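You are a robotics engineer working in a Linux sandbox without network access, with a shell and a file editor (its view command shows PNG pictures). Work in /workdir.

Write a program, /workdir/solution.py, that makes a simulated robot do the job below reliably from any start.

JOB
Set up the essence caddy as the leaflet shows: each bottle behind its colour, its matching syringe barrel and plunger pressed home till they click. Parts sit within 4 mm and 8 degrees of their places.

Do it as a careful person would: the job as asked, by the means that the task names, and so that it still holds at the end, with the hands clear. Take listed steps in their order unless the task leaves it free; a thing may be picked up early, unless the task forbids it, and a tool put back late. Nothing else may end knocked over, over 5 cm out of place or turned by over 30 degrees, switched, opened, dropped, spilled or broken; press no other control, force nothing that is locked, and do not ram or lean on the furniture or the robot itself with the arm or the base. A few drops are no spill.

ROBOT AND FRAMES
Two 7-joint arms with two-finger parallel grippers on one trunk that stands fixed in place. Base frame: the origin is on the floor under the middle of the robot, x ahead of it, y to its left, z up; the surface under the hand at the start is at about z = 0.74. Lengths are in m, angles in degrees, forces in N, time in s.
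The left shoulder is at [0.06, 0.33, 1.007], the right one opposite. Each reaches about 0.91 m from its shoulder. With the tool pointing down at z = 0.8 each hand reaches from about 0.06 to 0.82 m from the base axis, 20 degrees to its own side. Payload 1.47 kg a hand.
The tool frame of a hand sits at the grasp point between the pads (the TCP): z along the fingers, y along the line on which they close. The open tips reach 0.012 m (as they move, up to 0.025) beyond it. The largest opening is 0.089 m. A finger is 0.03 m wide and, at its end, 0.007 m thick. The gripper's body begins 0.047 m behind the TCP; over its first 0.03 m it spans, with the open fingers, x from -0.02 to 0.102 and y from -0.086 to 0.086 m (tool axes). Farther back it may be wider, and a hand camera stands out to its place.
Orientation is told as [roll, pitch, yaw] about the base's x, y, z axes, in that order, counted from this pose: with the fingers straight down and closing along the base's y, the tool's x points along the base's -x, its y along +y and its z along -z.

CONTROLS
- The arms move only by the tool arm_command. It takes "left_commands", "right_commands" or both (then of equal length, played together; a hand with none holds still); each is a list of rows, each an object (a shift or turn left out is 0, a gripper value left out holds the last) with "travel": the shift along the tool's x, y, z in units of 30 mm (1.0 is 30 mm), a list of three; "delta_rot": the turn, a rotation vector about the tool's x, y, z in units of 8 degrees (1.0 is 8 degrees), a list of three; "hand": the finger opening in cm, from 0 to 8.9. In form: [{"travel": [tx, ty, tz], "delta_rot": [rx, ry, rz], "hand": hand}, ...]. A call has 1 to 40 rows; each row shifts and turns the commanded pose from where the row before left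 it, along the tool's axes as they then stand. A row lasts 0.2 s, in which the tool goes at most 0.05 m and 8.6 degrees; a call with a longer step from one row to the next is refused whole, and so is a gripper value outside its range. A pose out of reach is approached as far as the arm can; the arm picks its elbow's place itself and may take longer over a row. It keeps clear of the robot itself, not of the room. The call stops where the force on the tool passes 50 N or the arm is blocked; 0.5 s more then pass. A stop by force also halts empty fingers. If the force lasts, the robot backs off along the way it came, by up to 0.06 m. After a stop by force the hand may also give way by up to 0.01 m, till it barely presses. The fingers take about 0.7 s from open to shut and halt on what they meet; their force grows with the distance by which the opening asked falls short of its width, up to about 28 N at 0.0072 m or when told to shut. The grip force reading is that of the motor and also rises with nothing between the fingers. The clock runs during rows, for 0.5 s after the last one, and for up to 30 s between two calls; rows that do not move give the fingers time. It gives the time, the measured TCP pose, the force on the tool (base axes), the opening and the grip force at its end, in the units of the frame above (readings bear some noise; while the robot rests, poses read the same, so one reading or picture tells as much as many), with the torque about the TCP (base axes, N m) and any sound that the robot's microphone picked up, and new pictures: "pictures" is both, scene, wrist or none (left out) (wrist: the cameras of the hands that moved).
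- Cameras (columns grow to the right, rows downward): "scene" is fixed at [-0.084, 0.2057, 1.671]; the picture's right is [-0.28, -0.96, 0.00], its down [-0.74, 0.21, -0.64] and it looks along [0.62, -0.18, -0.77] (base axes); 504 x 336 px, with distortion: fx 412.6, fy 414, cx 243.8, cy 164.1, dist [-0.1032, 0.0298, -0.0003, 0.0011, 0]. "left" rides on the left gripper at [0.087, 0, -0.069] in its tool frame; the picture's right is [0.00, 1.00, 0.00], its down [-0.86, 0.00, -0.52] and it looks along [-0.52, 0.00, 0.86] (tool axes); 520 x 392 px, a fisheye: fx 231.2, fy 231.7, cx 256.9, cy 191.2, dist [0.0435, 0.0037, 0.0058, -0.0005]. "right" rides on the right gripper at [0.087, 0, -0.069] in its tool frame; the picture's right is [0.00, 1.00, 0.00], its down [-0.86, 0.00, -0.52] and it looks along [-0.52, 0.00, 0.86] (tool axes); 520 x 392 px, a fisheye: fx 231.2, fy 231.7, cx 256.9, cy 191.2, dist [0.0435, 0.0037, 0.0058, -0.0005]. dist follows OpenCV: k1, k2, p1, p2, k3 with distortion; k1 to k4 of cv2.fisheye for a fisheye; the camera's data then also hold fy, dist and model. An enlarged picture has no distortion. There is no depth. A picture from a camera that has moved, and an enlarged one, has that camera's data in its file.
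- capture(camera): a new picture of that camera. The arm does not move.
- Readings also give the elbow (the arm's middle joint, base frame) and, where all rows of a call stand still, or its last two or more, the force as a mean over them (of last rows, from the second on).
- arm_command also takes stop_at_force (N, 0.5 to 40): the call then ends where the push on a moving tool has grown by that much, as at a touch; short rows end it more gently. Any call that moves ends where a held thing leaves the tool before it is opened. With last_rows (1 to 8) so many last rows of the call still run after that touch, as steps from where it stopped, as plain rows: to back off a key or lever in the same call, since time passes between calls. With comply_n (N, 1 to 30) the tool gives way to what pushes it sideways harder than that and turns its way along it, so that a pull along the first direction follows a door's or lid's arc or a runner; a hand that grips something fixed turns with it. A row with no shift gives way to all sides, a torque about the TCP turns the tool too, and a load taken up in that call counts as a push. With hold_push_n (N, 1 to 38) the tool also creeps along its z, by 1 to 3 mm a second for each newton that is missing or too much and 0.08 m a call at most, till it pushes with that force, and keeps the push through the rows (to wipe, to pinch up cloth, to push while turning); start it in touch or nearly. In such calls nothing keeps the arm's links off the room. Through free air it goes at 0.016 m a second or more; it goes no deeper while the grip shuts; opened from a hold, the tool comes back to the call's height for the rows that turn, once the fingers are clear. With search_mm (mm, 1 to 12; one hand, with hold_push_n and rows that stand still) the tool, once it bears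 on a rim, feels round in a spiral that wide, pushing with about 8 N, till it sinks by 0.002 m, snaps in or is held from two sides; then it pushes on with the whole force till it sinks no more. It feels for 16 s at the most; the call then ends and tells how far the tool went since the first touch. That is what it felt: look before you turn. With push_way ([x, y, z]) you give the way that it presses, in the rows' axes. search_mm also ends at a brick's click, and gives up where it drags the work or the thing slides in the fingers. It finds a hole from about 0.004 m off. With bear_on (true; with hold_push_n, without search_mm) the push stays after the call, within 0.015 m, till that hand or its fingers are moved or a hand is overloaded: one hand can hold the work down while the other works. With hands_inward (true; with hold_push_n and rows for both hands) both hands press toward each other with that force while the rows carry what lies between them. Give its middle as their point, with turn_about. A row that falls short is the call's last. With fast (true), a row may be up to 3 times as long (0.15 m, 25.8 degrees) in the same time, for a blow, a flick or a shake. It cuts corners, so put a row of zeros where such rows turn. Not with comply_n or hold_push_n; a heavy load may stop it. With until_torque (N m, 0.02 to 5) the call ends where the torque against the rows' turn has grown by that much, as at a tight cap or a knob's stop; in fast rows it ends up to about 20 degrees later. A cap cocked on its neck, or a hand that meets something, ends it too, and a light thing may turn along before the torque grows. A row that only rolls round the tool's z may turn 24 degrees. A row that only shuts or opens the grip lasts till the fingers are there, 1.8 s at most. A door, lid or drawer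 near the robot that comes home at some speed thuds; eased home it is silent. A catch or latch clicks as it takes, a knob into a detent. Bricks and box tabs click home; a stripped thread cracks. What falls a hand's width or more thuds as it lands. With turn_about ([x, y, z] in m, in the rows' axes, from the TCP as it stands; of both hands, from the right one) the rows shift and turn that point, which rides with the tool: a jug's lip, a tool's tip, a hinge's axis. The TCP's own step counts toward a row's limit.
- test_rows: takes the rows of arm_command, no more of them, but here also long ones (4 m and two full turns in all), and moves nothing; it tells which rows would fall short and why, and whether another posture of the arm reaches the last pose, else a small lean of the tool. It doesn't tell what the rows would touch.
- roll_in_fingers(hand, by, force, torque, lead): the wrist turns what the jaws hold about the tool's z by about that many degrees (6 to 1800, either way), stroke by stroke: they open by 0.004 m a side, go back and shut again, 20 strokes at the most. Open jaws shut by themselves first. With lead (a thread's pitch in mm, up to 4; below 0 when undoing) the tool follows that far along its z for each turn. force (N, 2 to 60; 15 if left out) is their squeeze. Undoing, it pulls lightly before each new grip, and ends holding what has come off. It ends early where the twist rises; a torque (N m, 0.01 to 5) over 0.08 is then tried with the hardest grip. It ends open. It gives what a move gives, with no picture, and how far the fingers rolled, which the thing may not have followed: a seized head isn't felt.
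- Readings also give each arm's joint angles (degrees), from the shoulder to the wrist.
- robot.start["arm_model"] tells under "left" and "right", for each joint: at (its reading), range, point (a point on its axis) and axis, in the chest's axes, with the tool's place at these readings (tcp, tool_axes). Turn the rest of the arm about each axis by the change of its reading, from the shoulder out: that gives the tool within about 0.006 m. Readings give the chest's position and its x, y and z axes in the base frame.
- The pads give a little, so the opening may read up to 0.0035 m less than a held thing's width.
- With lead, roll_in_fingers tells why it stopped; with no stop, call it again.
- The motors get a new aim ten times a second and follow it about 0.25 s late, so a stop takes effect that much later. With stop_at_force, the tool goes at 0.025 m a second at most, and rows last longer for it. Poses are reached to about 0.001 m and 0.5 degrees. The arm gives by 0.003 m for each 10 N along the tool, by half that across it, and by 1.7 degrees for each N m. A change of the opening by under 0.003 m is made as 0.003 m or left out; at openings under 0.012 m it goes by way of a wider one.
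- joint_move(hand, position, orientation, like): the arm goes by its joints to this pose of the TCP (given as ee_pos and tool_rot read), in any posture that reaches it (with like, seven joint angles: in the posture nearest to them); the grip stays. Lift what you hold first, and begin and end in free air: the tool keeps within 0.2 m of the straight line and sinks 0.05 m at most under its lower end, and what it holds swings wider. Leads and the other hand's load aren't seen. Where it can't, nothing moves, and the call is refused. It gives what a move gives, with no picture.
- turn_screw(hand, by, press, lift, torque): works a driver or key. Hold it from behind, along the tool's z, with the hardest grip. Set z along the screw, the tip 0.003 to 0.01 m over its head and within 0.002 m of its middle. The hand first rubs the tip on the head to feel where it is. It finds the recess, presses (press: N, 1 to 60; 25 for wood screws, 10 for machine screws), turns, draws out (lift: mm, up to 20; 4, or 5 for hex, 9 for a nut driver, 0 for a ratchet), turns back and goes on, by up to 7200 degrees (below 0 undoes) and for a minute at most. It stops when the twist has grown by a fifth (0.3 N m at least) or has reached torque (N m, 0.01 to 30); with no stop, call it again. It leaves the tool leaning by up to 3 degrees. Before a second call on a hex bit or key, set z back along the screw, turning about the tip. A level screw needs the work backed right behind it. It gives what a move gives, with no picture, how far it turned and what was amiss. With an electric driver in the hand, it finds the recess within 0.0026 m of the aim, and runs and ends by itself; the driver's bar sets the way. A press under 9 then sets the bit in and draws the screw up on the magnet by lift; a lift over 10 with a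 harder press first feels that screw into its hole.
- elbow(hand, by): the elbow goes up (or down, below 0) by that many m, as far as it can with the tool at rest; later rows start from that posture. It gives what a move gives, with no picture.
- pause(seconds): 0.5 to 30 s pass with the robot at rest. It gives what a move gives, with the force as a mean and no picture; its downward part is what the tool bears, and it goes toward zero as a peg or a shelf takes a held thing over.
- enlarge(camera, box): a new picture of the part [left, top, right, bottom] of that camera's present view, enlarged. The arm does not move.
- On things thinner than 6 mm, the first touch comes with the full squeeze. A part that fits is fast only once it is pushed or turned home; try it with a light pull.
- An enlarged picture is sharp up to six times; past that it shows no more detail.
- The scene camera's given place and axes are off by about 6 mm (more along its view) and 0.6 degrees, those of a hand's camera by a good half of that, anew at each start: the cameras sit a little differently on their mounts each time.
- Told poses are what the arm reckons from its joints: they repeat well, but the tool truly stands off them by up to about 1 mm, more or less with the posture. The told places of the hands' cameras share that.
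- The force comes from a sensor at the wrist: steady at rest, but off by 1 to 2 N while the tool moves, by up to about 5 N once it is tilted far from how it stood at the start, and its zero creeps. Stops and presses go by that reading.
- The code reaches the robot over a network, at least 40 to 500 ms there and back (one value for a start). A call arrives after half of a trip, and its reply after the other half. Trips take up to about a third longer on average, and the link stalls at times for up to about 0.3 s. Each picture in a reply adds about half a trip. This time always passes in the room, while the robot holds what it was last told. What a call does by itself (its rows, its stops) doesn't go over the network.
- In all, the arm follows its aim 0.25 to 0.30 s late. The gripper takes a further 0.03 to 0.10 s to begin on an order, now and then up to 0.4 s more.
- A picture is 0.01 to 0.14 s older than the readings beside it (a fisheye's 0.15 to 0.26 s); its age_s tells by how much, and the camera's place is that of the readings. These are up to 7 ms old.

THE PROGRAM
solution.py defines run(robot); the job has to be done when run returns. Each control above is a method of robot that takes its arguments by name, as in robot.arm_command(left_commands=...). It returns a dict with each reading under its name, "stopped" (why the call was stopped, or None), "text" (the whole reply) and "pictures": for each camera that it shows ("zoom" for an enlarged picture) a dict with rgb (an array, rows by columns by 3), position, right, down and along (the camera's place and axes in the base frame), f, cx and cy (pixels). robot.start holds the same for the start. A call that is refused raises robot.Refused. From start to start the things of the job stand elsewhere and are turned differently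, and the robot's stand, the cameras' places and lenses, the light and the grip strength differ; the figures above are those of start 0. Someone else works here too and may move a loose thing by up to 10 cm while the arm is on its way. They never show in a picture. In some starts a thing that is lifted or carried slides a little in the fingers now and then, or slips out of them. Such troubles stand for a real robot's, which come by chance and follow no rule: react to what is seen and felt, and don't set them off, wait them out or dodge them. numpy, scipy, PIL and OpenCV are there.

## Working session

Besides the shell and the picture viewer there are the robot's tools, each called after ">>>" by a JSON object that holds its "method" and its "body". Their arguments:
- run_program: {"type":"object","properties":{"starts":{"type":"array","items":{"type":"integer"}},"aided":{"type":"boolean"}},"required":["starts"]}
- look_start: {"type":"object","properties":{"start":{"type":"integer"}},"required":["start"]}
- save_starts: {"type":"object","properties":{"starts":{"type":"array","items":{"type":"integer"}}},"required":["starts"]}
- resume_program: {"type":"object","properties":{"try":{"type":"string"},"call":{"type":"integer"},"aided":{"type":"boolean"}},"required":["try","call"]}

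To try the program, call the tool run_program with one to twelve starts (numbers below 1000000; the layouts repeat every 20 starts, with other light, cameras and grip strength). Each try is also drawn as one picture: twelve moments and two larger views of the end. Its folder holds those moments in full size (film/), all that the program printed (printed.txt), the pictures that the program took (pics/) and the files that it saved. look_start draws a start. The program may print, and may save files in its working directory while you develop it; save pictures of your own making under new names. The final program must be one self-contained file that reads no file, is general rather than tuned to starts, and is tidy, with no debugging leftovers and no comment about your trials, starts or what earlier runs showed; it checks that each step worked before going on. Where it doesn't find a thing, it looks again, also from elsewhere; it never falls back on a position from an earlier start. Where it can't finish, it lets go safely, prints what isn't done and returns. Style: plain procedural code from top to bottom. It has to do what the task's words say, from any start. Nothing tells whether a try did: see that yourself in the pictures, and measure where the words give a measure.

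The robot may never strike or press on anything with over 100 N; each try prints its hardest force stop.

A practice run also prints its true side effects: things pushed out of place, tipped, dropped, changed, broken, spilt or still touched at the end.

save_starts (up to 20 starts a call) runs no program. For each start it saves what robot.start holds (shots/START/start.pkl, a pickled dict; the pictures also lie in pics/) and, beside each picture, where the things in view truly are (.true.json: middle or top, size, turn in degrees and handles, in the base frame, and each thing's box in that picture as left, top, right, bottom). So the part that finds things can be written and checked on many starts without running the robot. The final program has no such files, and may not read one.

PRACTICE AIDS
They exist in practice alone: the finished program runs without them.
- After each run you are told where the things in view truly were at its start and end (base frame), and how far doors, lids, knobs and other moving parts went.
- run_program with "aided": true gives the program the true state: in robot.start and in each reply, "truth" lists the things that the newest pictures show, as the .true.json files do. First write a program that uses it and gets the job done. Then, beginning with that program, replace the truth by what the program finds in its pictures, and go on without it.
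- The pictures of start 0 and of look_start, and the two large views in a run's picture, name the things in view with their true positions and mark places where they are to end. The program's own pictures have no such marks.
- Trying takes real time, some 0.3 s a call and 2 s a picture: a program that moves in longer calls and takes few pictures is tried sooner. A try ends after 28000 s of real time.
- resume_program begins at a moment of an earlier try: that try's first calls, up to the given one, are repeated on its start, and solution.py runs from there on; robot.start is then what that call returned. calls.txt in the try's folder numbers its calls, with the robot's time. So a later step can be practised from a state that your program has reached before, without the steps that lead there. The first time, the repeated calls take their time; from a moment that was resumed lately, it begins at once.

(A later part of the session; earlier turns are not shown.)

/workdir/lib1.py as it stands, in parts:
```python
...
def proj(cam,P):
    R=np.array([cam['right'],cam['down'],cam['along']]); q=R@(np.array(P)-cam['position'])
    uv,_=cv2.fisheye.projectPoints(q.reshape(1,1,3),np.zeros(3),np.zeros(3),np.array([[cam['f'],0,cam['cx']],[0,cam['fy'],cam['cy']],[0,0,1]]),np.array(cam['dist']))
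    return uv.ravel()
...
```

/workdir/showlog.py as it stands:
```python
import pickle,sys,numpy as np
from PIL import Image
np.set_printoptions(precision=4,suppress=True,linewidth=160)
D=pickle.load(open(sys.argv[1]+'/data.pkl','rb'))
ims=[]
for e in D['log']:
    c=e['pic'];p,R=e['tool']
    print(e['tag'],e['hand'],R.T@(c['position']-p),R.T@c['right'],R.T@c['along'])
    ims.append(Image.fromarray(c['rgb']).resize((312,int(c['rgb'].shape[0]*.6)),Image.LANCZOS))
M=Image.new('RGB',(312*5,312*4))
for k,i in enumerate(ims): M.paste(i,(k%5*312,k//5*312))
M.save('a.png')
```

```bash
cd /workdir && ls runs && head -60 truths.txt && ls shots/0 shots/0/pics && cat shots/0/pics/*scene*.true.json | head -60
```

```text
002_start1
003_start9
004_start9
005_start9
006_start9
007_start18
008_start9
009_start9
010_start13
011_start20
011_start24
011_start26
011_start27
011_start30
011_start35
011_start38
011_start8
== 0 [0.4692, 0.6443, 1.028] [0.4567, -0.2086, 1.0327] [0.0, 0.0, 0.0] [0.0, 0.0, 0.0] [0.0002, -0.0, 1.007] [-0.084   0.2057  1.671 ] [ 0.6172 -0.1794 -0.7661]
    marble essence caddy [0.602, 0.009, 0.755] [0.226, 0.088, 0.03] -146.0 [0.74, 0.77]
    red essence bottle [0.675, 0.174, 0.784] [0.045, 0.045, 0.088] -143.0 [0.74, 0.828]
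    blue essence bottle [0.729, 0.125, 0.784] [0.045, 0.045, 0.088] -128.0 [0.74, 0.828]
    orange essence bottle [0.843, 0.151, 0.784] [0.045, 0.045, 0.088] 112.0 [0.74, 0.828]
    red syringe barrel [0.392, -0.147, 0.782] [0.024, 0.023, 0.072] -103.0 [0.746, 0.818]
    red syringe plunger [0.443, -0.159, 0.785] [0.018, 0.018, 0.078] -103.0 [0.746, 0.824]
    blue syringe barrel [0.382, -0.192, 0.79] [0.027, 0.026, 0.088] -103.0 [0.746, 0.834]
    blue syringe plunger [0.454, -0.115, 0.793] [0.021, 0.021, 0.094] -103.0 [0.746, 0.84]
    orange syringe barrel [0.403, -0.103, 0.796] [0.032, 0.03, 0.1] -103.0 [0.746, 0.846]
    orange syringe plunger [0.432, -0.204, 0.799] [0.026, 0.026, 0.106] -103.0 [0.746, 0.852]
    syringe block [0.418, -0.153, 0.76] [0.134, 0.094, 0.04] -103.0 [0.74, 0.78]
    essence caddy leaflet [0.703, -0.158, 0.873] [0.42, 0.193, 0.265] -136.0 [0.74, 1.005]
== 1 [0.455, 0.0855, 1.0146] [0.4375, -0.3059, 1.0521] [-0.1, 0.0, 0.1] [0.0, 0.0, 0.1] [0.0, 0.0, 1.0071] [-0.1329 -0.4826  1.4154] [ 0.6037  0.5252 -0.5998]
    marble essence caddy [0.437, 0.013, 0.755] [0.226, 0.088, 0.03] -88.0 [0.74, 0.77]
    red essence bottle [0.305, 0.227, 0.784] [0.045, 0.045, 0.088] -82.0 [0.74, 0.828]
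    blue essence bottle [0.441, 0.185, 0.784] [0.045, 0.045, 0.088] -57.0 [0.74, 0.828]
    orange essence bottle [0.322, 0.311, 0.784] [0.045, 0.045, 0.088] 136.0 [0.74, 0.828]
    red syringe barrel [0.355, -0.186, 0.782] [0.024, 0.023, 0.072] -119.0 [0.746, 0.818]
    red syringe plunger [0.401, -0.211, 0.785] [0.018, 0.018, 0.078] -119.0 [0.746, 0.824]
    blue syringe barrel [0.333, -0.226, 0.79] [0.027, 0.026, 0.088] -119.0 [0.746, 0.834]
    blue syringe plunger [0.423, -0.171, 0.793] [0.021, 0.021, 0.094] -119.0 [0.746, 0.84]
    orange syringe barrel [0.378, -0.145, 0.796] [0.032, 0.03, 0.1] -119.0 [0.746, 0.846]
    orange syringe plunger [0.378, -0.251, 0.799] [0.026, 0.026, 0.106] -119.0 [0.746, 0.852]
    essence caddy leaflet [0.607, -0.019, 0.873] [0.42, 0.193, 0.265] -91.0 [0.74, 1.005]
    syringe block [0.378, -0.198, 0.76] [0.134, 0.094, 0.04] -119.0 [0.74, 0.78]
== 2 [0.371, 0.1255, 1.0844] [0.4191, -0.1969, 1.0109] [0.0, 0.0, 0.0] [0.0, 0.0, 0.1] [-0.0, -0.0002, 1.007] [ 0.0183 -0.4292  1.5145] [ 0.3411  0.5446 -0.7662]
    marble essence caddy [0.364, 0.038, 0.755] [0.226, 0.088, 0.03] -84.0 [0.74, 0.77]
    red essence bottle [0.307, 0.219, 0.784] [0.045, 0.045, 0.088] 157.0 [0.74, 0.828]
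    blue essence bottle [0.383, 0.204, 0.784] [0.045, 0.045, 0.088] 70.0 [0.74, 0.828]
    orange essence bottle [0.443, 0.398, 0.784] [0.045, 0.045, 0.088] 90.0 [0.74, 0.828]
    red syringe barrel [0.345, -0.185, 0.782] [0.024, 0.023, 0.072] -88.0 [0.746, 0.818]
    red syringe plunger [0.397, -0.183, 0.785] [0.018, 0.018, 0.078] -88.0 [0.746, 0.824]
    blue syringe barrel [0.347, -0.231, 0.79] [0.027, 0.026, 0.088] -88.0 [0.746, 0.834]
    blue syringe plunger [0.395, -0.137, 0.793] [0.021, 0.021, 0.094] -88.0 [0.746, 0.84]
    orange syringe barrel [0.343, -0.139, 0.796] [0.032, 0.03, 0.1] -88.0 [0.746, 0.846]
    orange syringe plunger [0.399, -0.229, 0.799] [0.026, 0.026, 0.106] -88.0 [0.746, 0.852]
    syringe block [0.371, -0.184, 0.76] [0.134, 0.094, 0.04] -88.0 [0.74, 0.78]
    essence caddy leaflet [0.561, 0.06, 0.873] [0.42, 0.193, 0.265] -90.0 [0.74, 1.005]
== 3 [0.4697, 0.2543, 1.0234] [0.4417, -0.1378, 0.9969] [0.1, -0.1, 0.1] [0.0, 0.0, 0.1] [0.0001, 0.0, 1.0071] [-0.0091 -0.2589  1.5874] [ 0.3671  0.3871 -0.8458]
    marble essence caddy [0.389, 0.107, 0.755] [0.226, 0.088, 0.03] -117.0 [0.74, 0.77]
    red essence bottle [0.326, 0.293, 0.784] [0.045, 0.045, 0.088] -80.0 [0.74, 0.828]
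    blue essence bottle [0.398, 0.292, 0.784] [0.045, 0.045, 0.088] -106.0 [0.74, 0.828]
    orange essence bottle [0.465, 0.396, 0.784] [0.045, 0.045, 0.088] 117.0 [0.74, 0.828]
    red syringe barrel [0.31, -0.112, 0.782] [0.024, 0.023, 0.072] -82.0 [0.746, 0.818]
    red syringe plunger [0.362, -0.105, 0.785] [0.018, 0.018, 0.078] -82.0 [0.746, 0.824]
    blue syringe barrel [0.316, -0.158, 0.79] [0.027, 0.026, 0.088] -82.0 [0.746, 0.834]
    blue syringe plunger [0.356, -0.06, 0.793] [0.021, 0.021, 0.094] -82.0 [0.746, 0.84]
    orange syringe barrel [0.304, -0.066, 0.796] [0.032, 0.03, 0.1] -82.0 [0.746, 0.846]
    orange syringe plunger [0.368, -0.151, 0.799] [0.026, 0.026, 0.106] -82.0 [0.746, 0.852]
    syringe block [0.336, -0.109, 0.76] [0.134, 0.094, 0.04] -82.0 [0.74, 0.78]
    essence caddy leaflet [0.612, 0.089, 0.873] [0.42, 0.193, 0.265] -89.0 [0.74, 1.005]
    white spray pump [0.455, 0.63, 0.802] [0.018, 0.018, 0.104] -90.0 [0.75, 0.854]
    pump block [0.455, 0.63, 0.786] [0.055, 0.055, 0.092] -90.0 [0.74, 0.832]
    scrap tray [0.345, 0.58, 0.752] [0.15, 0.085, 0.024] -90.0 [0.74, 0.764]
== 4 [0.44, 0.1441, 0.9876] [0.4069, -0.2202, 1.0917] [0.0, 0.0, 0.1] [0.0, 0.0, 0.1] [-0.0, -0.0001, 1.0071] [0.1686 0.6526 1.4181] [ 0.2645 -0.6509 -0.7116]
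    marble essence caddy [0.456, 0.043, 0.755] [0.226, 0.088, 0.03] 71.0 [0.74, 0.77]
    red essence bottle [0.362, 0.265, 0.784] [0.045, 0.045, 0.088] -67.0 [0.74, 0.828]
    blue essence bottle [0.441, 0.24, 0.784] [0.045, 0.045, 0.088] 149.0 [0.74, 0.828]
    orange essence bottle [0.393, 0.336, 0.784] [0.045, 0.045, 0.088] 13.0 [0.74, 0.828]
shots/0:
pics
start.pkl

shots/0/pics:
000_left.json
000_left.png
000_left.true.json
000_right.json
000_right.png
000_right.true.json
000_scene.json
000_scene.png
000_scene.true.json
{"time_s": 0.0, "things": [{"name": "marble essence caddy", "centre": [0.602, 0.009, 0.755], "size": [0.226, 0.088, 0.03], "yaw": -146.0, "tilt": 0, "foot_top_z": [0.74, 0.77], "box": [205, 145, 287, 211]}, {"name": "red essence bottle", "centre": [0.675, 0.174, 0.784], "size": [0.045, 0.045, 0.088], "yaw": -143.0, "tilt": 0, "foot_top_z": [0.74, 0.828], "box": [172, 149, 191, 178]}, {"name": "blue essence bottle", "centre": [0.729, 0.125, 0.784], "size": [0.045, 0.045, 0.088], "yaw": -128.0, "tilt": 0, "foot_top_z": [0.74, 0.828], "box": [186, 132, 203, 161]}, {"name": "orange essence bottle", "centre": [0.843, 0.151, 0.784], "size": [0.045, 0.045, 0.088], "yaw": 112.0, "tilt": 0, "foot_top_z": [0.74, 0.828], "box": [171, 107, 187, 135]}, {"name": "red syringe barrel", "centre": [0.392, -0.147, 0.782], "size": [0.024, 0.023, 0.072], "yaw": -103.0, "tilt": 0, "foot_top_z": [0.746, 0.818], "box": [323, 208, 333, 223]}, {"name": "red syringe plunger", "centre": [0.443, -0.159, 0.785], "size": [0.018, 0.018, 0.078], "yaw": -103.0, "tilt": 0, "foot_top_z": [0.746, 0.824], "box": [320, 190, 329, 205]}, {"name": "blue syringe barrel", "centre": [0.382, -0.192, 0.79], "size": [0.027, 0.026, 0.088], "yaw": -103.0, "tilt": 0, "foot_top_z": [0.746, 0.834], "box":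 [340, 203, 354, 222]}, {"name": "blue syringe plunger", "centre": [0.454, -0.115, 0.793], "size": [0.021, 0.021, 0.094], "yaw": -103.0, "tilt": 0, "foot_top_z": [0.746, 0.84], "box": [303, 187, 313, 206]}, {"name": "orange syringe barrel", "centre": [0.403, -0.103, 0.796], "size": [0.032, 0.03, 0.1], "yaw": -103.0, "tilt": 0, "foot_top_z": [0.746, 0.846], "box": [304, 201, 318, 224]}, {"name": "orange syringe plunger", "centre": [0.432, -0.204, 0.799], "size": [0.026, 0.026, 0.106], "yaw": -103.0, "tilt": 0, "foot_top_z": [0.746, 0.852], "box": [337, 182, 351, 206]}, {"name": "syringe block", "centre": [0.418, -0.153, 0.76], "size": [0.134, 0.094, 0.04], "yaw": -103.0, "tilt": 0, "foot_top_z": [0.74, 0.78], "box": [295, 195, 354, 237]}, {"name": "essence caddy leaflet", "centre": [0.703, -0.158, 0.873], "size": [0.42, 0.193, 0.265], "yaw": -136.0, "tilt": 0, "foot_top_z": [0.74, 1.005], "box": [213, 40, 368, 193]}, {"name": "light switch rocker", "centre": [0.838, -0.202, 1.193], "handles": [[0.839, -0.203, 1.173]], "moves": "turns", "axis": [-0.71, -0.71, 0.0], "pivot": [0.839, -0.203, 1.193], "now": 7.0, "shut_open": [-7.0, 7.0], "box": [293, -15, 309, -10]}]}
```

```bash
cd /workdir && python3 showlog.py runs/011_start20 > /dev/null && cp a.png v1.png && python3 showlog.py runs/011_start24 | head -20 && cp a.png v2.png
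```

```text
survey left [ 0.0874 -0.0009 -0.0692] [0.0017 1.     0.    ] [-0.5163  0.0008  0.8564]
survey left [ 0.0875 -0.0009 -0.0692] [ 0.0016  1.     -0.0012] [-0.516   0.0019  0.8566]
survey left [ 0.0876 -0.0003 -0.0691] [0.0017 1.     0.001 ] [-0.5169 -0.      0.8561]
survey right [ 0.0867  0.0013 -0.0698] [ 0.0008  1.     -0.0001] [-0.5166  0.0005  0.8562]
survey right [ 0.0872  0.0006 -0.0704] [0.0011 1.     0.0008] [-0.5165 -0.0001  0.8563]
caddy left [ 0.088  -0.0007 -0.0695] [ 0.0017  1.     -0.0001] [-0.5171  0.001   0.8559]
caddy left [ 0.0869 -0.001  -0.0693] [0.0008 1.     0.0004] [-0.5164  0.0002  0.8563]
caddy left [ 0.0863 -0.0011 -0.0697] [0.002  1.     0.0015] [-0.5168 -0.0002  0.8561]
red essence bottle left [ 0.0876 -0.0006 -0.0693] [ 0.0003  1.     -0.0001] [-0.5173  0.0002  0.8557]
blue essence bottle left [ 0.0878 -0.0011 -0.0694] [ 0.0014  1.     -0.0002] [-0.515   0.0008  0.8573]
orange essence bottle left [ 0.0876 -0.0002 -0.0693] [-0.0008  1.      0.0001] [-0.5183 -0.0005  0.8553]
caddy right [ 0.0866 -0.0004 -0.0699] [ 0.0009  1.     -0.0005] [-0.5176  0.0009  0.8556]
caddy right [ 0.0862  0.0005 -0.0704] [ 0.0003  1.     -0.0005] [-0.5179  0.0006  0.8555]
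caddy right [ 0.0865  0.0007 -0.0699] [0.0023 1.     0.0007] [-0.5172  0.0007  0.8559]
block right [ 0.0865  0.0002 -0.0698] [ 0.0004  1.0001 -0.0014] [-0.5181  0.0013  0.8553]
red syringe barrel right [ 0.0866 -0.0001 -0.0697] [ 0.0004  1.     -0.002 ] [-0.5183  0.0019  0.8552]
orange syringe plunger right [ 0.0866 -0.0001 -0.0697] [ 0.0002  1.0001 -0.0021] [-0.5183  0.0019  0.8552]
blue syringe barrel right [ 0.0866 -0.0001 -0.0697] [ 0.0002  1.0001 -0.0021] [-0.5183  0.0018  0.8552]
```

View /workdir/v1.png

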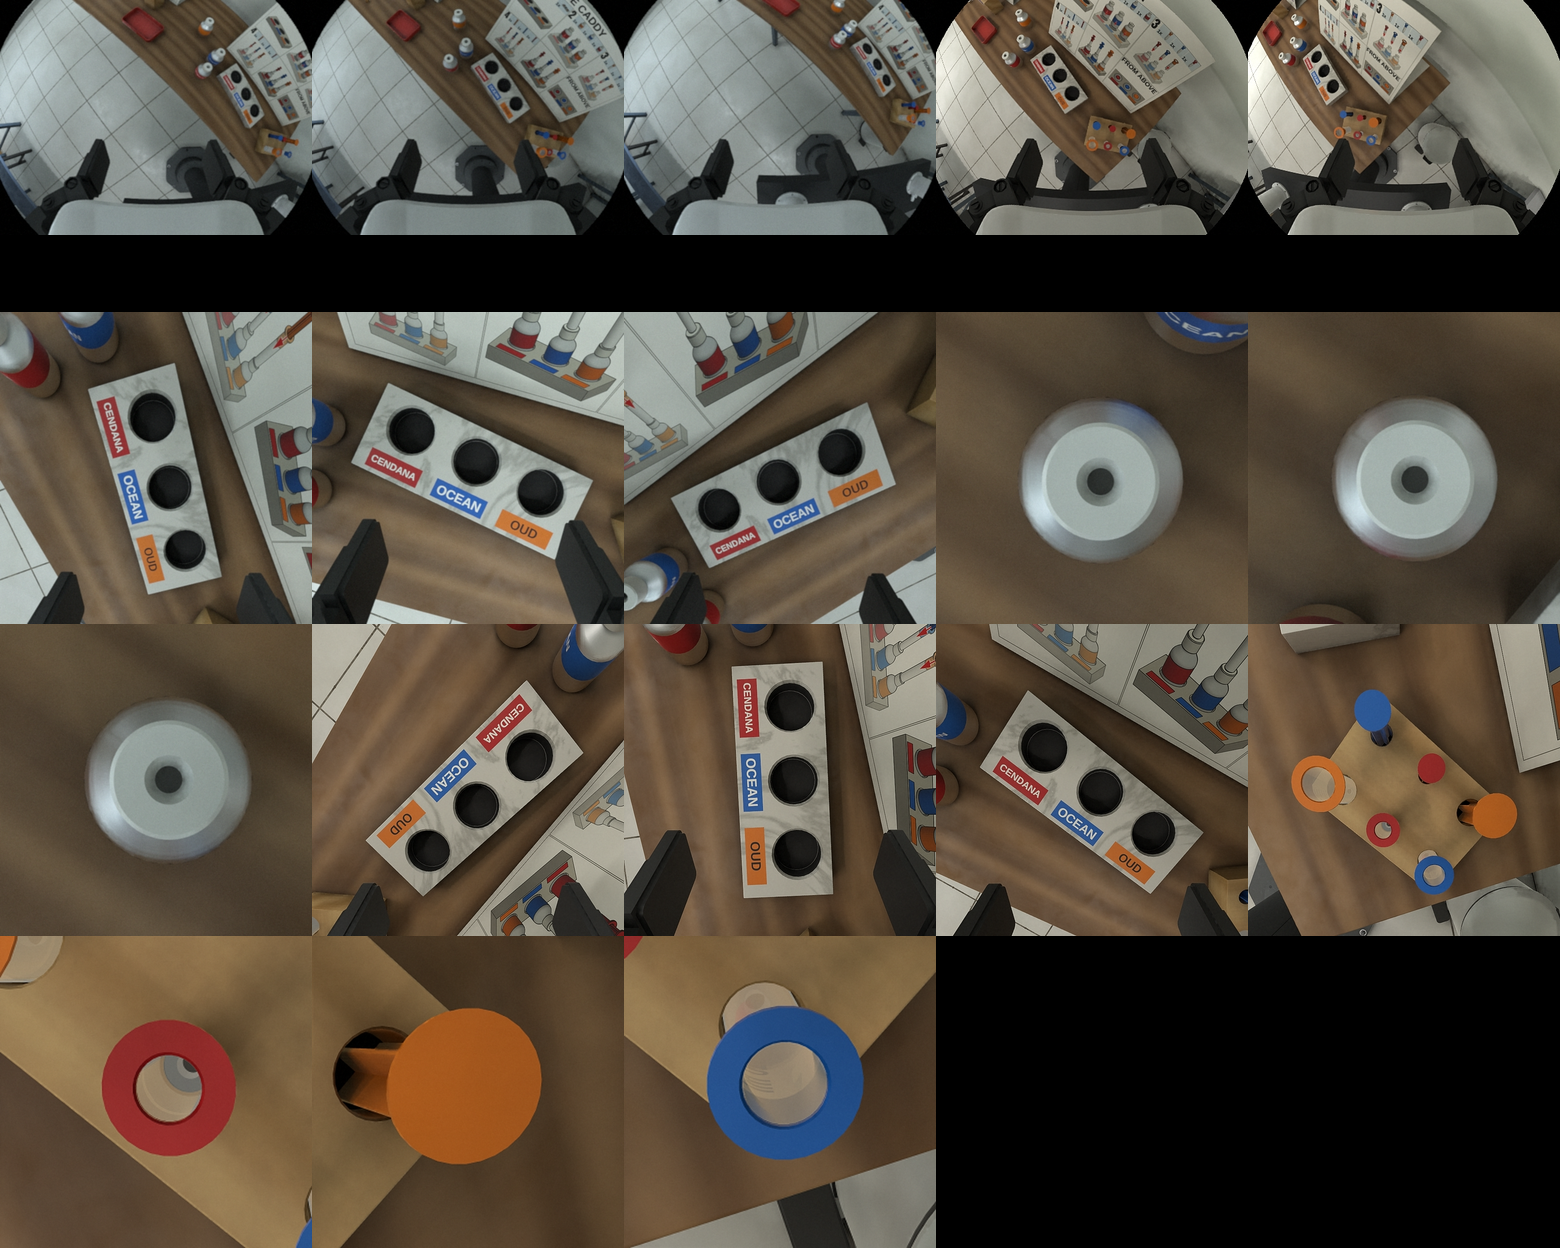

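View /workdir/v2.png

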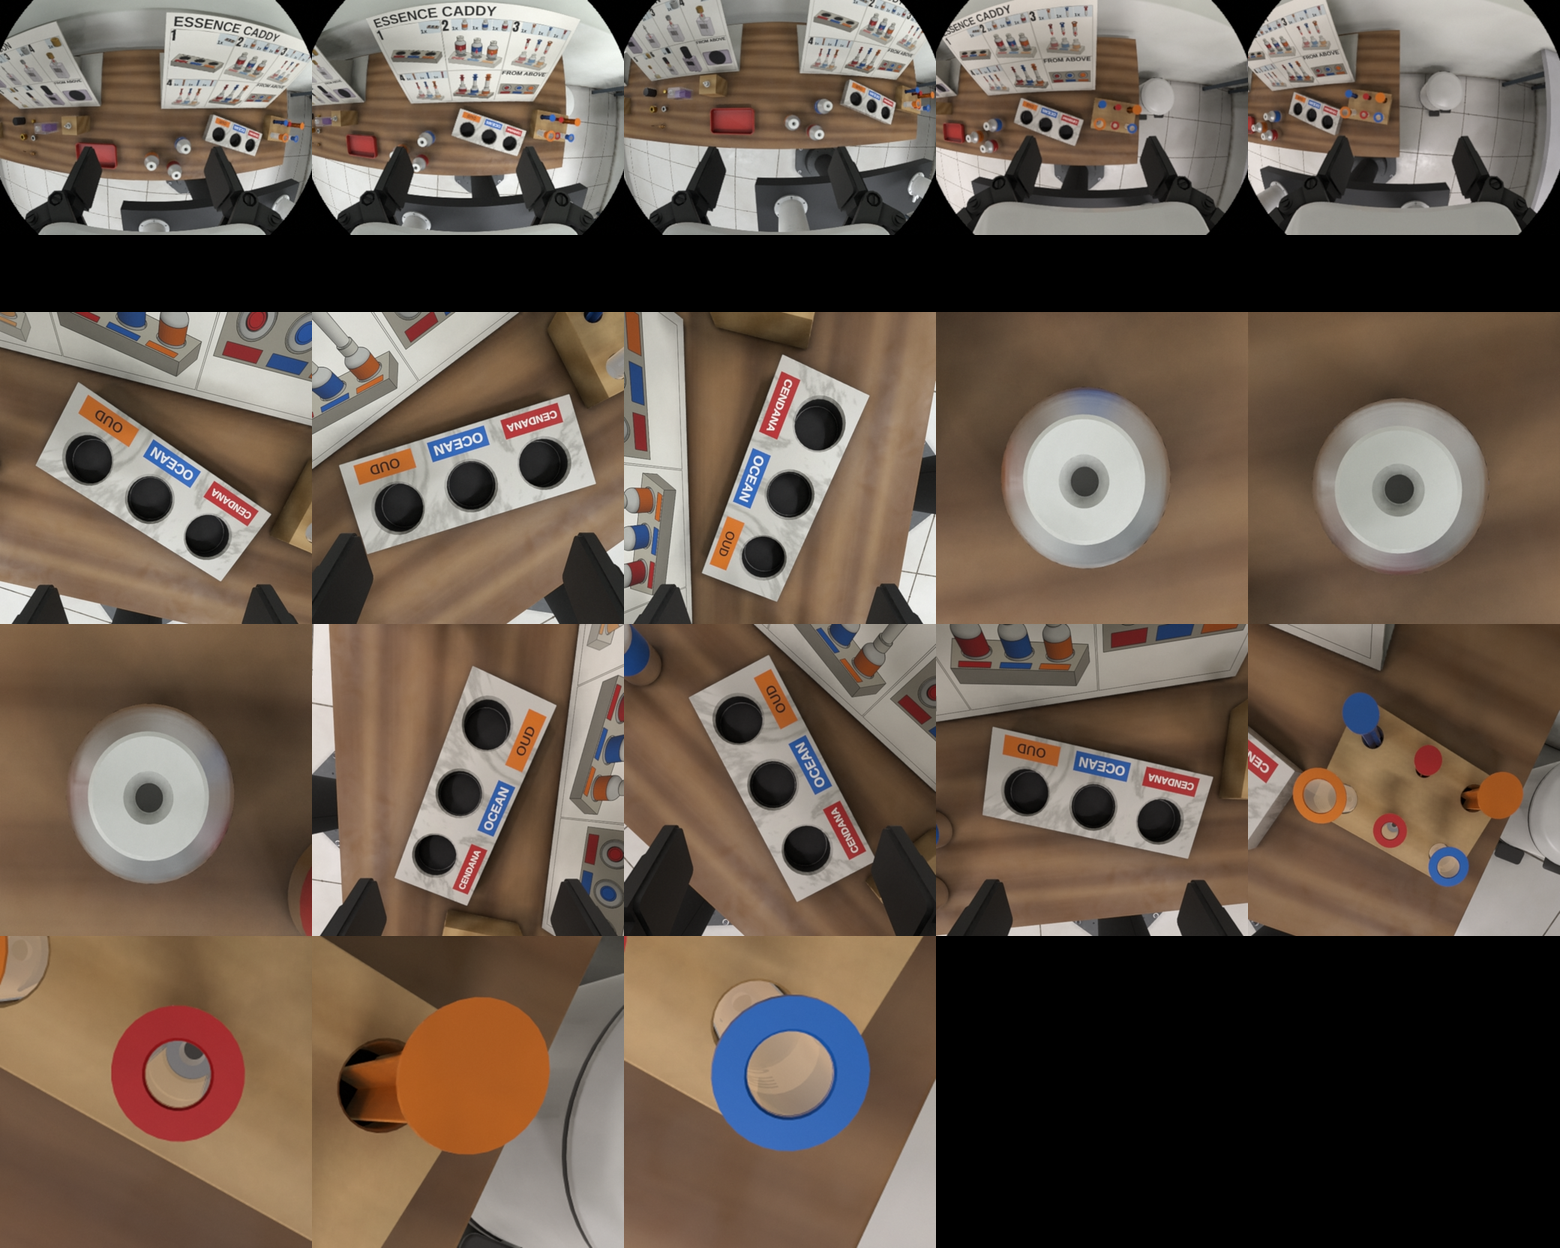

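```bash
cd /workdir && cat > data.py <<'EOF'
import pickle, glob, numpy as np
RUNS=['runs/010_start13']+sorted(glob.glob('runs/011_start*'))
def load(run): return pickle.load(open(run+'/data.pkl','rb'))
EOF
cat > t_col.py <<'EOF'
from data import *; from rect import proj
import cv2
np.set_printoptions(precision=2,suppress=True,linewidth=200)
for run in RUNS:
    D=load(run);T=D['truth']
    for h in ('left','right'):
        L=[e for e in D['log'] if e['hand']==h]
        sv=[e for e in L if e['tag']=='survey'][0]['pic']['rgb'].astype(float)
        hs=np.median(sv[365:385,200:320].reshape(-1,3),0)
        e=[e for e in L if e['tag']=='caddy'][1]; c=e['pic']
        t=T['marble essence caddy'];a=np.radians(t['yaw']);ex=np.array([np.cos(a),np.sin(a),0]);ey=np.array([-np.sin(a),np.cos(a),0]);o=np.array(t['centre'][:2]+[0.77])
        def col(c,P):
            uv=proj(c,P).round().astype(int).clip(0,min(c['rgb'].shape[:2])-1); return np.median(c['rgb'][uv[:,1],uv[:,0]].astype(float),0)
        g=np.array([[x,y] for x in np.linspace(-.024,.024,15) for y in np.linspace(-.007,.007,7)])
        w=col(c,np.array([o+x*ex+y*ey for x in (-.036,.036) for y in np.linspace(-.01,.03,30)]))
        lc=lambda v,w:np.array([np.log(v[0]/v[1]*w[1]/w[0]),np.log(v[2]/v[1]*w[1]/w[2]),v.max()/w.max()])
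        out=[lc(col(c,o+(g[:,:1]+x)*ex+(g[:,1:]-.03)*ey),w) for x in (-.072,0,.072)]
        tb=lc(col(c,o-[0,0,.03]+(g[:,:1]*3)*ex+(g[:,1:]-.07)*ey),w)
        print(run[-7:],h[0],'white',w,'hous',lc(hs,w),'r',out[0],'b',out[1],'o',out[2],'tab',tb)
        if h=='right':
            c=[e for e in L if e['tag']=='block'][0]['pic']; s=''
            for k in ('red','blue','orange'):
                t=T[k+' syringe plunger']; o=np.array(t['centre'][:2]+[t['foot_top_z'][1]]); s+=' '+str(lc(col(c,o+np.c_[g*.1,0*g[:,0]]),w))
            t=T['syringe block'];o=np.array(t['centre'][:2]+[.78]); print('            discs',s,'block',lc(col(c,o+np.c_[g*.3,0*g[:,0]]),w))
EOF
python3 t_col.py; python3 -c "
from data import *
D=load(RUNS[0]); 
for i in (0,5): print({k:v for k,v in D['log'][i]['pic'].items() if k!='rgb'})"
```

```text
start13 l white [172.  169.  162.5] hous [-0.02  0.06  0.9 ] r [1.   0.06 0.87] b [-0.55  0.58  0.99] o [ 0.55 -0.71  1.23] tab [ 0.23 -0.19  0.76]
start13 r white [218.5 210.  202.5] hous [-0.03  0.02  0.8 ] r [1.   0.05 0.94] b [-0.5   0.56  0.94] o [ 0.53 -0.67  1.09] tab [ 0.22 -0.2   0.71]
            discs  [1.2  0.04 0.81] [-0.73  0.61  0.88] [ 0.59 -0.97  0.97] block [ 0.2  -0.3   0.74]
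start20 l white [171. 181. 174.] hous [-0.02  0.04  0.81] r [0.72 0.03 0.82] b [-0.33  0.5   0.97] o [ 0.55 -0.65  1.09] tab [ 0.22 -0.21  0.64]
start20 r white [163. 159. 144.] hous [-0.03  0.02  0.79] r [1.09 0.06 0.92] b [-0.58  0.6   0.88] o [ 0.56 -0.7   1.08] tab [ 0.23 -0.22  0.64]
            discs  [1.22 0.05 0.87] [-0.7   0.63  0.91] [ 0.61 -1.    1.04] block [ 0.19 -0.33  0.74]
start24 l white [203. 202. 195.] hous [-0.02  0.08  0.37] r [1.   0.04 0.87] b [-0.45  0.58  0.9 ] o [ 0.55 -0.82  0.91] tab [ 0.24 -0.29  0.54]
start24 r white [178.5 171.5 163. ] hous [-0.03  0.    0.86] r [0.61 0.01 0.83] b [-0.22  0.45  0.82] o [ 0.56 -0.84  0.9 ] tab [ 0.24 -0.31  0.36]
            discs  [1.25 0.02 0.79] [-0.68  0.61  0.71] [ 0.6  -0.99  0.87] block [ 0.18 -0.33  0.76]
start26 l white [165.  162.5 150.5] hous [-0.04 -0.    0.73] r [1.   0.04 0.9 ] b [-0.53  0.6   0.92] o [ 0.57 -0.74  1.08] tab [ 0.23 -0.18  0.58]
start26 r white [187.  183.  171.5] hous [-0.03 -0.    0.66] r [0.99 0.05 0.9 ] b [-0.5   0.57  0.89] o [ 0.56 -0.68  1.05] tab [ 0.22 -0.18  0.59]
            discs  [1.2  0.04 0.69] [-0.71  0.64  0.72] [ 0.62 -0.97  0.83] block [ 0.21 -0.32  0.65]
start27 l white [171. 163. 153.] hous [-0.04  0.01  0.8 ] r [0.64 0.01 0.94] b [-0.46  0.59  0.88] o [ 0.58 -0.76  1.07] tab [ 0.22 -0.21  0.64]
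start27 r white [164.5 156.  144. ] hous [-0.03  0.01  0.84] r [1.01 0.06 1.02] b [-0.54  0.6   0.96] o [ 0.58 -0.76  1.15] tab [ 0.21 -0.2   0.63]
            discs  [1.19 0.03 0.88] [-0.63  0.62  0.81] [ 0.59 -0.89  1.05] block [ 0.21 -0.32  0.74]
start30 l white [190.  176.5 164. ] hous [-0.04  0.01  0.75] r [1.04 0.04 0.91] b [-0.33  0.49  0.92] o [ 0.49 -0.64  1.16] tab [ 0.22 -0.23  0.64]
start30 r white [211.5 210.  200. ] hous [-0.04  0.01  0.7 ] r [1.05 0.05 0.92] b [-0.51  0.57  1.01] o [ 0.5  -0.63  1.16] tab [ 0.22 -0.21  0.65]
            discs  [1.19 0.05 0.78] [-0.64  0.59  0.85] [ 0.57 -0.93  0.88] block [ 0.2  -0.32  0.66]
start35 l white [149.5 145.5 133. ] hous [-0.04  0.01  0.94] r [1.07 0.05 0.92] b [-0.38  0.6   0.97] o [ 0.57 -0.7   1.22] tab [ 0.22 -0.21  0.7 ]
start35 r white [167. 158. 146.] hous [-0.05 -0.01  0.75] r [1.   0.06 0.95] b [-0.53  0.59  0.88] o [ 0.57 -0.71  1.06] tab [ 0.22 -0.22  0.68]
            discs  [1.25 0.02 0.84] [-0.72  0.63  0.81] [ 0.61 -0.95  0.91] block [ 0.22 -0.35  0.6 ]
start38 l white [177. 173. 159.] hous [-0.02  0.04  0.84] r [0.99 0.03 0.96] b [-0.5   0.59  0.89] o [ 0.58 -0.73  1.06] tab [ 0.23 -0.21  0.68]
start38 r white [143. 143. 135.] hous [-0.03  0.01  1.14] r [1.02 0.06 0.97] b [-0.53  0.61  0.89] o [ 0.58 -0.76  1.08] tab [ 0.22 -0.22  0.68]
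            discs  [1.19 0.03 0.97] [-0.67  0.62  0.96] [ 0.6  -0.93  1.23] block [ 0.2  -0.3   0.87]
_start8 l white [179. 167. 150.] hous [-0.03  0.01  0.73] r [0.99 0.03 0.91] b [-0.34  0.54  0.84] o [ 0.58 -0.76  1.07] tab [ 0.21 -0.24  0.64]
_start8 r white [144.  136.5 121. ] hous [-0.03  0.02  0.85] r [1.   0.06 0.97] b [-0.52  0.61  0.85] o [ 0.6  -0.89  1.07] tab [ 0.22 -0.2   0.67]
            discs  [1.24 0.03 0.91] [-0.66  0.63  0.78] [ 0.62 -0.99  1.15] block [ 0.22 -0.3   0.88]
{'position': array([0.5378, 0.3295, 1.1943]), 'right': array([-1.1e-03, -1.0e+00, -7.0e-04]), 'down': array([-9.812e-01,  9.000e-04,  1.931e-01]), 'along': array([-1.931e-01,  9.000e-04, -9.812e-01]), 'f': 231.2, 'cx': 256.9, 'cy': 191.2, 'fy': 231.7, 'dist': array([ 0.0435,  0.0037,  0.0058, -0.0005]), 'model': 'fisheye', 'age_s': 0.238}
{'position': array([0.6511, 0.0226, 1.0005]), 'right': array([ 0.3847, -0.9231,  0.0022]), 'down': array([-0.9051, -0.3769,  0.1968]), 'along': array([-0.1808, -0.0777, -0.9805]), 'f': 361.1, 'cx': 263.4, 'cy': 366.3, 'age_s': 0.223}
```

```bash
cd /workdir && cat > vis.py <<'EOF'
import cv2
import numpy as np
from scipy.optimize import least_squares
from scipy.spatial.transform import Rotation

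UP = np.array([0.0, 0.0, 1.0])
TABLE = 0.74
CADDY_TOP = TABLE + 0.030
CADDY_HALF = (0.113, 0.044)
LABEL_HALF = (0.028, 0.0095)
LABEL_Y, WELL_Y, WELL_R = -0.030, 0.011, 0.0235
SLOT_X = {"red": -0.072, "blue": 0.0, "orange": 0.072}
MOUNT_AT = np.array([0.087, 0.0, -0.0695])
MOUNT_AXES = np.array([[0, 1, 0], [-0.8564, 0, -0.5163], [-0.5163, 0, 0.8564]]).T


def ramp(x, low, high):
    return np.clip((x - low) / (high - low), 0, 1)


def colour_maps(rgb, white):
    rgb = cv2.GaussianBlur(rgb.astype(np.float32), (0, 0), 0.7) * (white.mean() / white).astype(np.float32)
    log = np.log(rgb + 5)
    u, v = log[..., 0] - log[..., 1], log[..., 2] - log[..., 1]
    return {"red": ramp(u - np.abs(v - 0.04), 0.2, 0.6),
            "blue": ramp(np.minimum(-u, v), 0.08, 0.32),
            "orange": ramp(0.57 * u - 0.82 * v - np.abs(0.82 * u + 0.57 * v), 0.42, 0.70),
            "plain": 1 - ramp(np.hypot(u, v), 0.10, 0.24),
            "light": np.log(rgb.min(axis=2) + 10)}


def project(view, points):
    q = (points - view["at"]) @ view["axes"]
    if view["fisheye"] is None:
        scale = 1 / np.maximum(q[..., 2], 1e-6)
    else:
        off = np.maximum(np.hypot(q[..., 0], q[..., 1]), 1e-9)
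        angle = np.minimum(np.arctan2(off, q[..., 2]), 1.5)
        scale = angle * (1 + sum(k * angle ** (2 * i + 2) for i, k in enumerate(view["fisheye"]))) / off
    return q[..., :2] * scale[..., None] * view["focal"] + view["middle"]


def sample(view, name, points):
    uv = np.clip(project(view, points), -1e4, 1e4).astype(np.float32)
    flat = uv.reshape(-1, uv.shape[-2], 2)
    return cv2.remap(view["maps"][name], flat[..., 0], flat[..., 1], cv2.INTER_LINEAR,
                     borderValue=np.nan).reshape(uv.shape[:-1])


def find_edges(view, name, sign, points, normals, reach, least):
    steps = np.linspace(-reach, reach, 41)
    profile = sign * sample(view, name, points[:, None] + steps[:, None] * normals[:, None])
    drop = np.nan_to_num(profile[:, :-4] - profile[:, 4:])
    best = drop[:, 1:-1].argmax(axis=1) + 1
    near = np.abs(np.arange(drop.shape[1]) - best[:, None]) <= 4
    peak = drop.max(axis=1)
    weight = np.maximum(drop - 0.5 * peak[:, None], 0) * near + 1e-9
    offset = weight @ steps[2:-2] / weight.sum(axis=1)
    return points + offset[:, None] * normals, peak > least


def turn(yaw):
    return Rotation.from_euler("z", yaw).as_matrix()
EOF
cat > t_cal.py <<'EOF'
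from data import *; from vis import *; import sys
np.set_printoptions(precision=2,suppress=True,linewidth=200)
SRC=sys.argv[1]
def mkview(e,white,mount=np.zeros(6)):
    c=e['pic']
    if SRC=='cam': at=c['position']; ax=np.array([c['right'],c['down'],c['along']]).T
    else: p,R=e['tool']; at=p+R@MOUNT_AT; ax=R@MOUNT_AXES
    ax=Rotation.from_matrix(ax).as_matrix()
    v=dict(told=(at,ax),fisheye=c.get('dist'),focal=np.array([c['f'],c.get('fy',c['f'])]),middle=np.array([c['cx'],c['cy']]),maps=colour_maps(c['rgb'],white))
    setm(v,mount); return v
def setm(v,m):
    at,ax=v['told']; v['at']=at+ax@m[:3]; v['axes']=ax@Rotation.from_rotvec(m[3:]).as_matrix()
def outline():
    out=[]
    def box(c,h,n,name,sign,g):
        P=[];N=[]
        for ax in (0,1):
            for s in (-1,1):
                for t in np.linspace(-.85,.85,n[1-ax]):
                    p=[0,0,0];nn=[0,0,0];p[ax]=c[ax]+s*h[ax];p[1-ax]=c[1-ax]+t*h[1-ax];nn[ax]=s;P.append(p);N.append(nn)
        out.append((name,sign,np.array(P,float),np.array(N,float),g))
    box((0,0),CADDY_HALF,(24,12),'light',1,0)
    for k,x in SLOT_X.items():
        box((x,LABEL_Y),LABEL_HALF,(10,4),k,1,1)
        a=np.arange(24)*np.pi/12;N=np.c_[np.cos(a),np.sin(a),0*a]
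        out.append(('light',-1,[x,WELL_Y,0]+WELL_R*N,N,2))
    return out
OUT=outline()
def calib(views,c0):
    x=np.r_[c0,np.zeros(6),np.zeros(5)]
    for reach in (0.006,0.003,0.002):
        obs=[]
        for v in views:
            setm(v,x[3:9]); Rz=turn(x[2]); o=np.r_[x[:2],CADDY_TOP]
            for name,sign,P,N,g in OUT:
                X,ok=find_edges(v,name,sign,o+P@Rz.T,N@Rz.T,reach,0.15)
                obs.append((v,((X-v['at'])@v['axes'])[ok],P[ok],N[ok],g))
        def res(x):
            r=[];Rz=turn(x[2]); o=np.r_[x[:2],CADDY_TOP]
            for v in views: setm(v,x[3:9])
            for v,d,P,N,g in obs:
                w=d@v['axes'].T; X=v['at']+w*((CADDY_TOP-v['at'][2])/w[:,2])[:,None]
                Q=(X-o)@Rz-P
                if g: Q[:,1]-=x[11+g]
                r.append(((Q*N).sum(1)-x[9+g])/0.0003)
            return np.r_[np.concatenate(r),x[3:6]/0.003*3,x[6:9]/0.006*3]
        s=least_squares(res,x,loss='soft_l1' if reach>0.004 else 'cauchy',x_scale=1e-3); x=s.x
    return x,np.median(np.abs(s.fun))*0.3
if __name__=='__main__':
  import pickle; CAL={}
  for run in RUNS:
    D=load(run);T=D['truth'];t=T['marble essence caddy']
    for h in ('left','right'):
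        L=[e for e in D['log'] if e['hand']==h]
        white=np.median(L[0]['pic']['rgb'][365:385,200:320].reshape(-1,3),0)*[1.03,1,.98]
        V=[mkview(e,white) for e in L if e['tag']=='caddy']
        x,r=calib(V,np.r_[t['centre'][:2],np.radians(t['yaw'])]); CAL[run,h]=x[3:9],white
        print(run[-7:],h[0],'err',(x[:2]-t['centre'][:2])*1000,'%.2f'%(np.degrees(x[2])-t['yaw']),'mount',x[3:6]*1000,np.degrees(x[6:9]),'dims',x[9:]*1000,'res %.3f'%r)
  pickle.dump(CAL,open('cal_'+SRC+'.pkl','wb'))
EOF
python3 t_cal.py cam; echo; python3 t_cal.py tool
```

```text
start13 l err [ 0.21 -0.35] -0.97 mount [-0.5  -1.35 -8.22] [ 0.25 -0.07  1.03] dims [ 0.63 -0.27 -0.81 -0.28 -0.08] res 0.154
start13 r err [-0.41  1.54] -0.68 mount [-4.27  2.68  6.34] [-0.05  0.17  1.  ] dims [ 0.44 -0.18 -0.76 -0.2  -0.1 ] res 0.159
start20 l err [ 1.4  -0.66] -0.54 mount [-1.18 -1.17 -6.29] [ 0.11 -0.55  0.5 ] dims [ 0.56 -0.45 -1.13 -0.17  0.03] res 0.270
start20 r err [-0.96  1.93] 0.20 mount [-0.33  1.02 -0.33] [ 0.14 -0.54  0.43] dims [ 0.51 -0.08 -0.65 -0.25 -0.07] res 0.152
start24 l err [1.65 1.27] -0.15 mount [ 1.09 -4.57  7.81] [-0.04 -0.14  0.62] dims [ 0.35 -0.35 -0.96 -0.02 -0.25] res 0.177
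start24 r err [ 0.38 -1.96] 0.49 mount [1.29 4.79 0.36] [ 0.35 -0.48 -0.49] dims [ 0.55 -0.34 -0.98 -0.09 -0.22] res 0.199
start26 l err [0.62 0.52] 0.38 mount [ 0.52  1.33 -7.07] [ 0.05 -0.36 -0.15] dims [ 0.52 -0.17 -0.73 -0.2  -0.08] res 0.160
start26 r err [-1.25 -1.19] 0.38 mount [-2.76  0.87  2.27] [ 0.1  -0.27 -0.08] dims [ 0.5  -0.27 -0.9  -0.18 -0.1 ] res 0.198
start27 l err [ 0.64 -0.78] 0.07 mount [ 0.98 -1.06 -5.04] [-0.49  0.09  0.  ] dims [ 0.48 -0.2  -0.77 -0.17 -0.08] res 0.150
start27 r err [-0.93 -0.99] 1.07 mount [ 0.7   1.7  -5.67] [ 0.22  0.33 -0.5 ] dims [ 0.56 -0.18 -0.74 -0.23 -0.07] res 0.158
start30 l err [-0.35 -0.11] 0.16 mount [ 2.8  -0.63 -5.75] [-0.01 -0.26  0.06] dims [ 0.84 -0.44 -1.15 -0.24  0.04] res 0.164
start30 r err [-0.15 -0.28] 0.29 mount [0.3  4.72 0.93] [ 0.4  -0.04 -0.15] dims [ 0.58 -0.26 -0.88 -0.2  -0.1 ] res 0.186
start35 l err [-0.49 -0.75] -1.14 mount [ 1.58 -0.19  0.31] [0.51 0.09 0.95] dims [ 0.49 -0.32 -0.93 -0.17 -0.09] res 0.180
start35 r err [-0.38  0.28] 1.56 mount [-1.78  0.63 -4.12] [ 0.27  0.12 -1.5 ] dims [ 0.8  -0.24 -0.85 -0.35 -0.1 ] res 0.202
start38 l err [-0.4  -1.74] -0.46 mount [-0.67  1.07  0.16] [ 0.11 -0.23  0.39] dims [ 0.46 -0.34 -0.94 -0.16 -0.1 ] res 0.177
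start38 r err [ 1.91 -1.3 ] -0.21 mount [ 0.14 -2.2  -6.98] [-0.11 -0.16  0.32] dims [ 0.25 -0.21 -0.81 -0.12 -0.11] res 0.216
_start8 l err [-1.53  0.92] -1.18 mount [-1.36  4.35 -4.99] [ 0.58 -0.01  0.79] dims [ 0.67 -0.47 -1.18 -0.16  0.02] res 0.230
_start8 r err [-0.67  0.67] -0.22 mount [0.24 0.3  1.19] [ 0.15  0.04 -0.21] dims [ 0.43 -0.24 -0.85 -0.15 -0.09] res 0.152

start13 l err [0.46 0.1 ] -0.17 mount [-0.29 -1.34 -7.9 ] [ 0.15 -0.03  0.21] dims [ 0.58 -0.27 -0.82 -0.24 -0.08] res 0.138
start13 r err [-0.15  0.49] 0.37 mount [-4.02  2.62  6.35] [-0.16  0.32 -0.03] dims [ 0.43 -0.19 -0.78 -0.19 -0.12] res 0.140
start20 l err [1.09 0.03] -0.20 mount [-1.62 -0.97 -6.47] [ 0.07 -0.34  0.18] dims [ 0.64 -0.41 -1.1  -0.21 -0.  ] res 0.216
start20 r err [-0.51  1.34] 0.15 mount [-0.04  1.47 -0.45] [ 0.06 -0.6   0.49] dims [ 0.5  -0.09 -0.65 -0.24 -0.07] res 0.148
start24 l err [0.59 0.72] 0.14 mount [ 0.87 -3.85  7.72] [ 0.   -0.07  0.24] dims [ 0.39 -0.32 -0.93 -0.04 -0.26] res 0.152
start24 r err [ 0.82 -1.45] 0.81 mount [ 0.34  4.68 -0.03] [ 0.17 -0.13 -0.81] dims [ 0.58 -0.31 -0.92 -0.1  -0.21] res 0.158
start26 l err [0.06 0.01] 0.24 mount [-0.56  1.45 -6.48] [-0.03 -0.12  0.09] dims [ 0.39 -0.21 -0.77 -0.12 -0.06] res 0.175
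start26 r err [-0.78 -0.53] -0.24 mount [-2.81  0.6   2.04] [ 0.02 -0.37  0.61] dims [ 0.52 -0.25 -0.91 -0.17 -0.1 ] res 0.168
start27 l err [-0.28 -0.75] -0.09 mount [ 0.71 -0.31 -5.08] [-0.43  0.14  0.2 ] dims [ 0.51 -0.19 -0.75 -0.19 -0.1 ] res 0.159
start27 r err [-0.04 -0.65] 1.43 mount [ 0.71  1.26 -5.29] [ 0.08  0.41 -0.8 ] dims [ 0.44 -0.26 -0.77 -0.16 -0.08] res 0.182
start30 l err [-0.59  0.91] -0.43 mount [ 2.05 -0.54 -5.04] [-0.1  -0.13  0.64] dims [ 0.71 -0.48 -1.23 -0.15  0.04] res 0.209
start30 r err [-0.15 -0.37] 0.39 mount [0.03 4.59 0.63] [ 0.29  0.01 -0.28] dims [ 0.63 -0.25 -0.85 -0.23 -0.07] res 0.168
start35 l err [ 0.   -0.11] -0.89 mount [ 1.44 -0.22  0.61] [0.35 0.19 0.7 ] dims [ 0.47 -0.32 -0.94 -0.17 -0.08] res 0.190
start35 r err [-0.59 -0.53] 1.16 mount [-2.12  1.29 -4.21] [ 0.34  0.15 -1.08] dims [ 0.77 -0.24 -0.85 -0.32 -0.08] res 0.195
start38 l err [ 0.16 -1.02] -1.53 mount [-0.79  2.35  0.06] [ 0.27 -0.32  1.46] dims [ 0.52 -0.33 -0.86 -0.19 -0.07] res 0.182
start38 r err [ 1.29 -2.  ] 0.92 mount [ 0.13 -1.07 -7.7 ] [-0.02  0.03 -0.79] dims [ 0.31 -0.17 -0.76 -0.14 -0.08] res 0.198
_start8 l err [-0.65  0.69] -0.46 mount [-0.97  4.42 -5.04] [ 0.49  0.02 -0.  ] dims [ 0.71 -0.46 -1.15 -0.19  0.02] res 0.208
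_start8 r err [-0.99  0.34] -0.18 mount [0.44 0.53 1.07] [ 0.08  0.03 -0.29] dims [ 0.4  -0.27 -0.87 -0.14 -0.09] res 0.171
```

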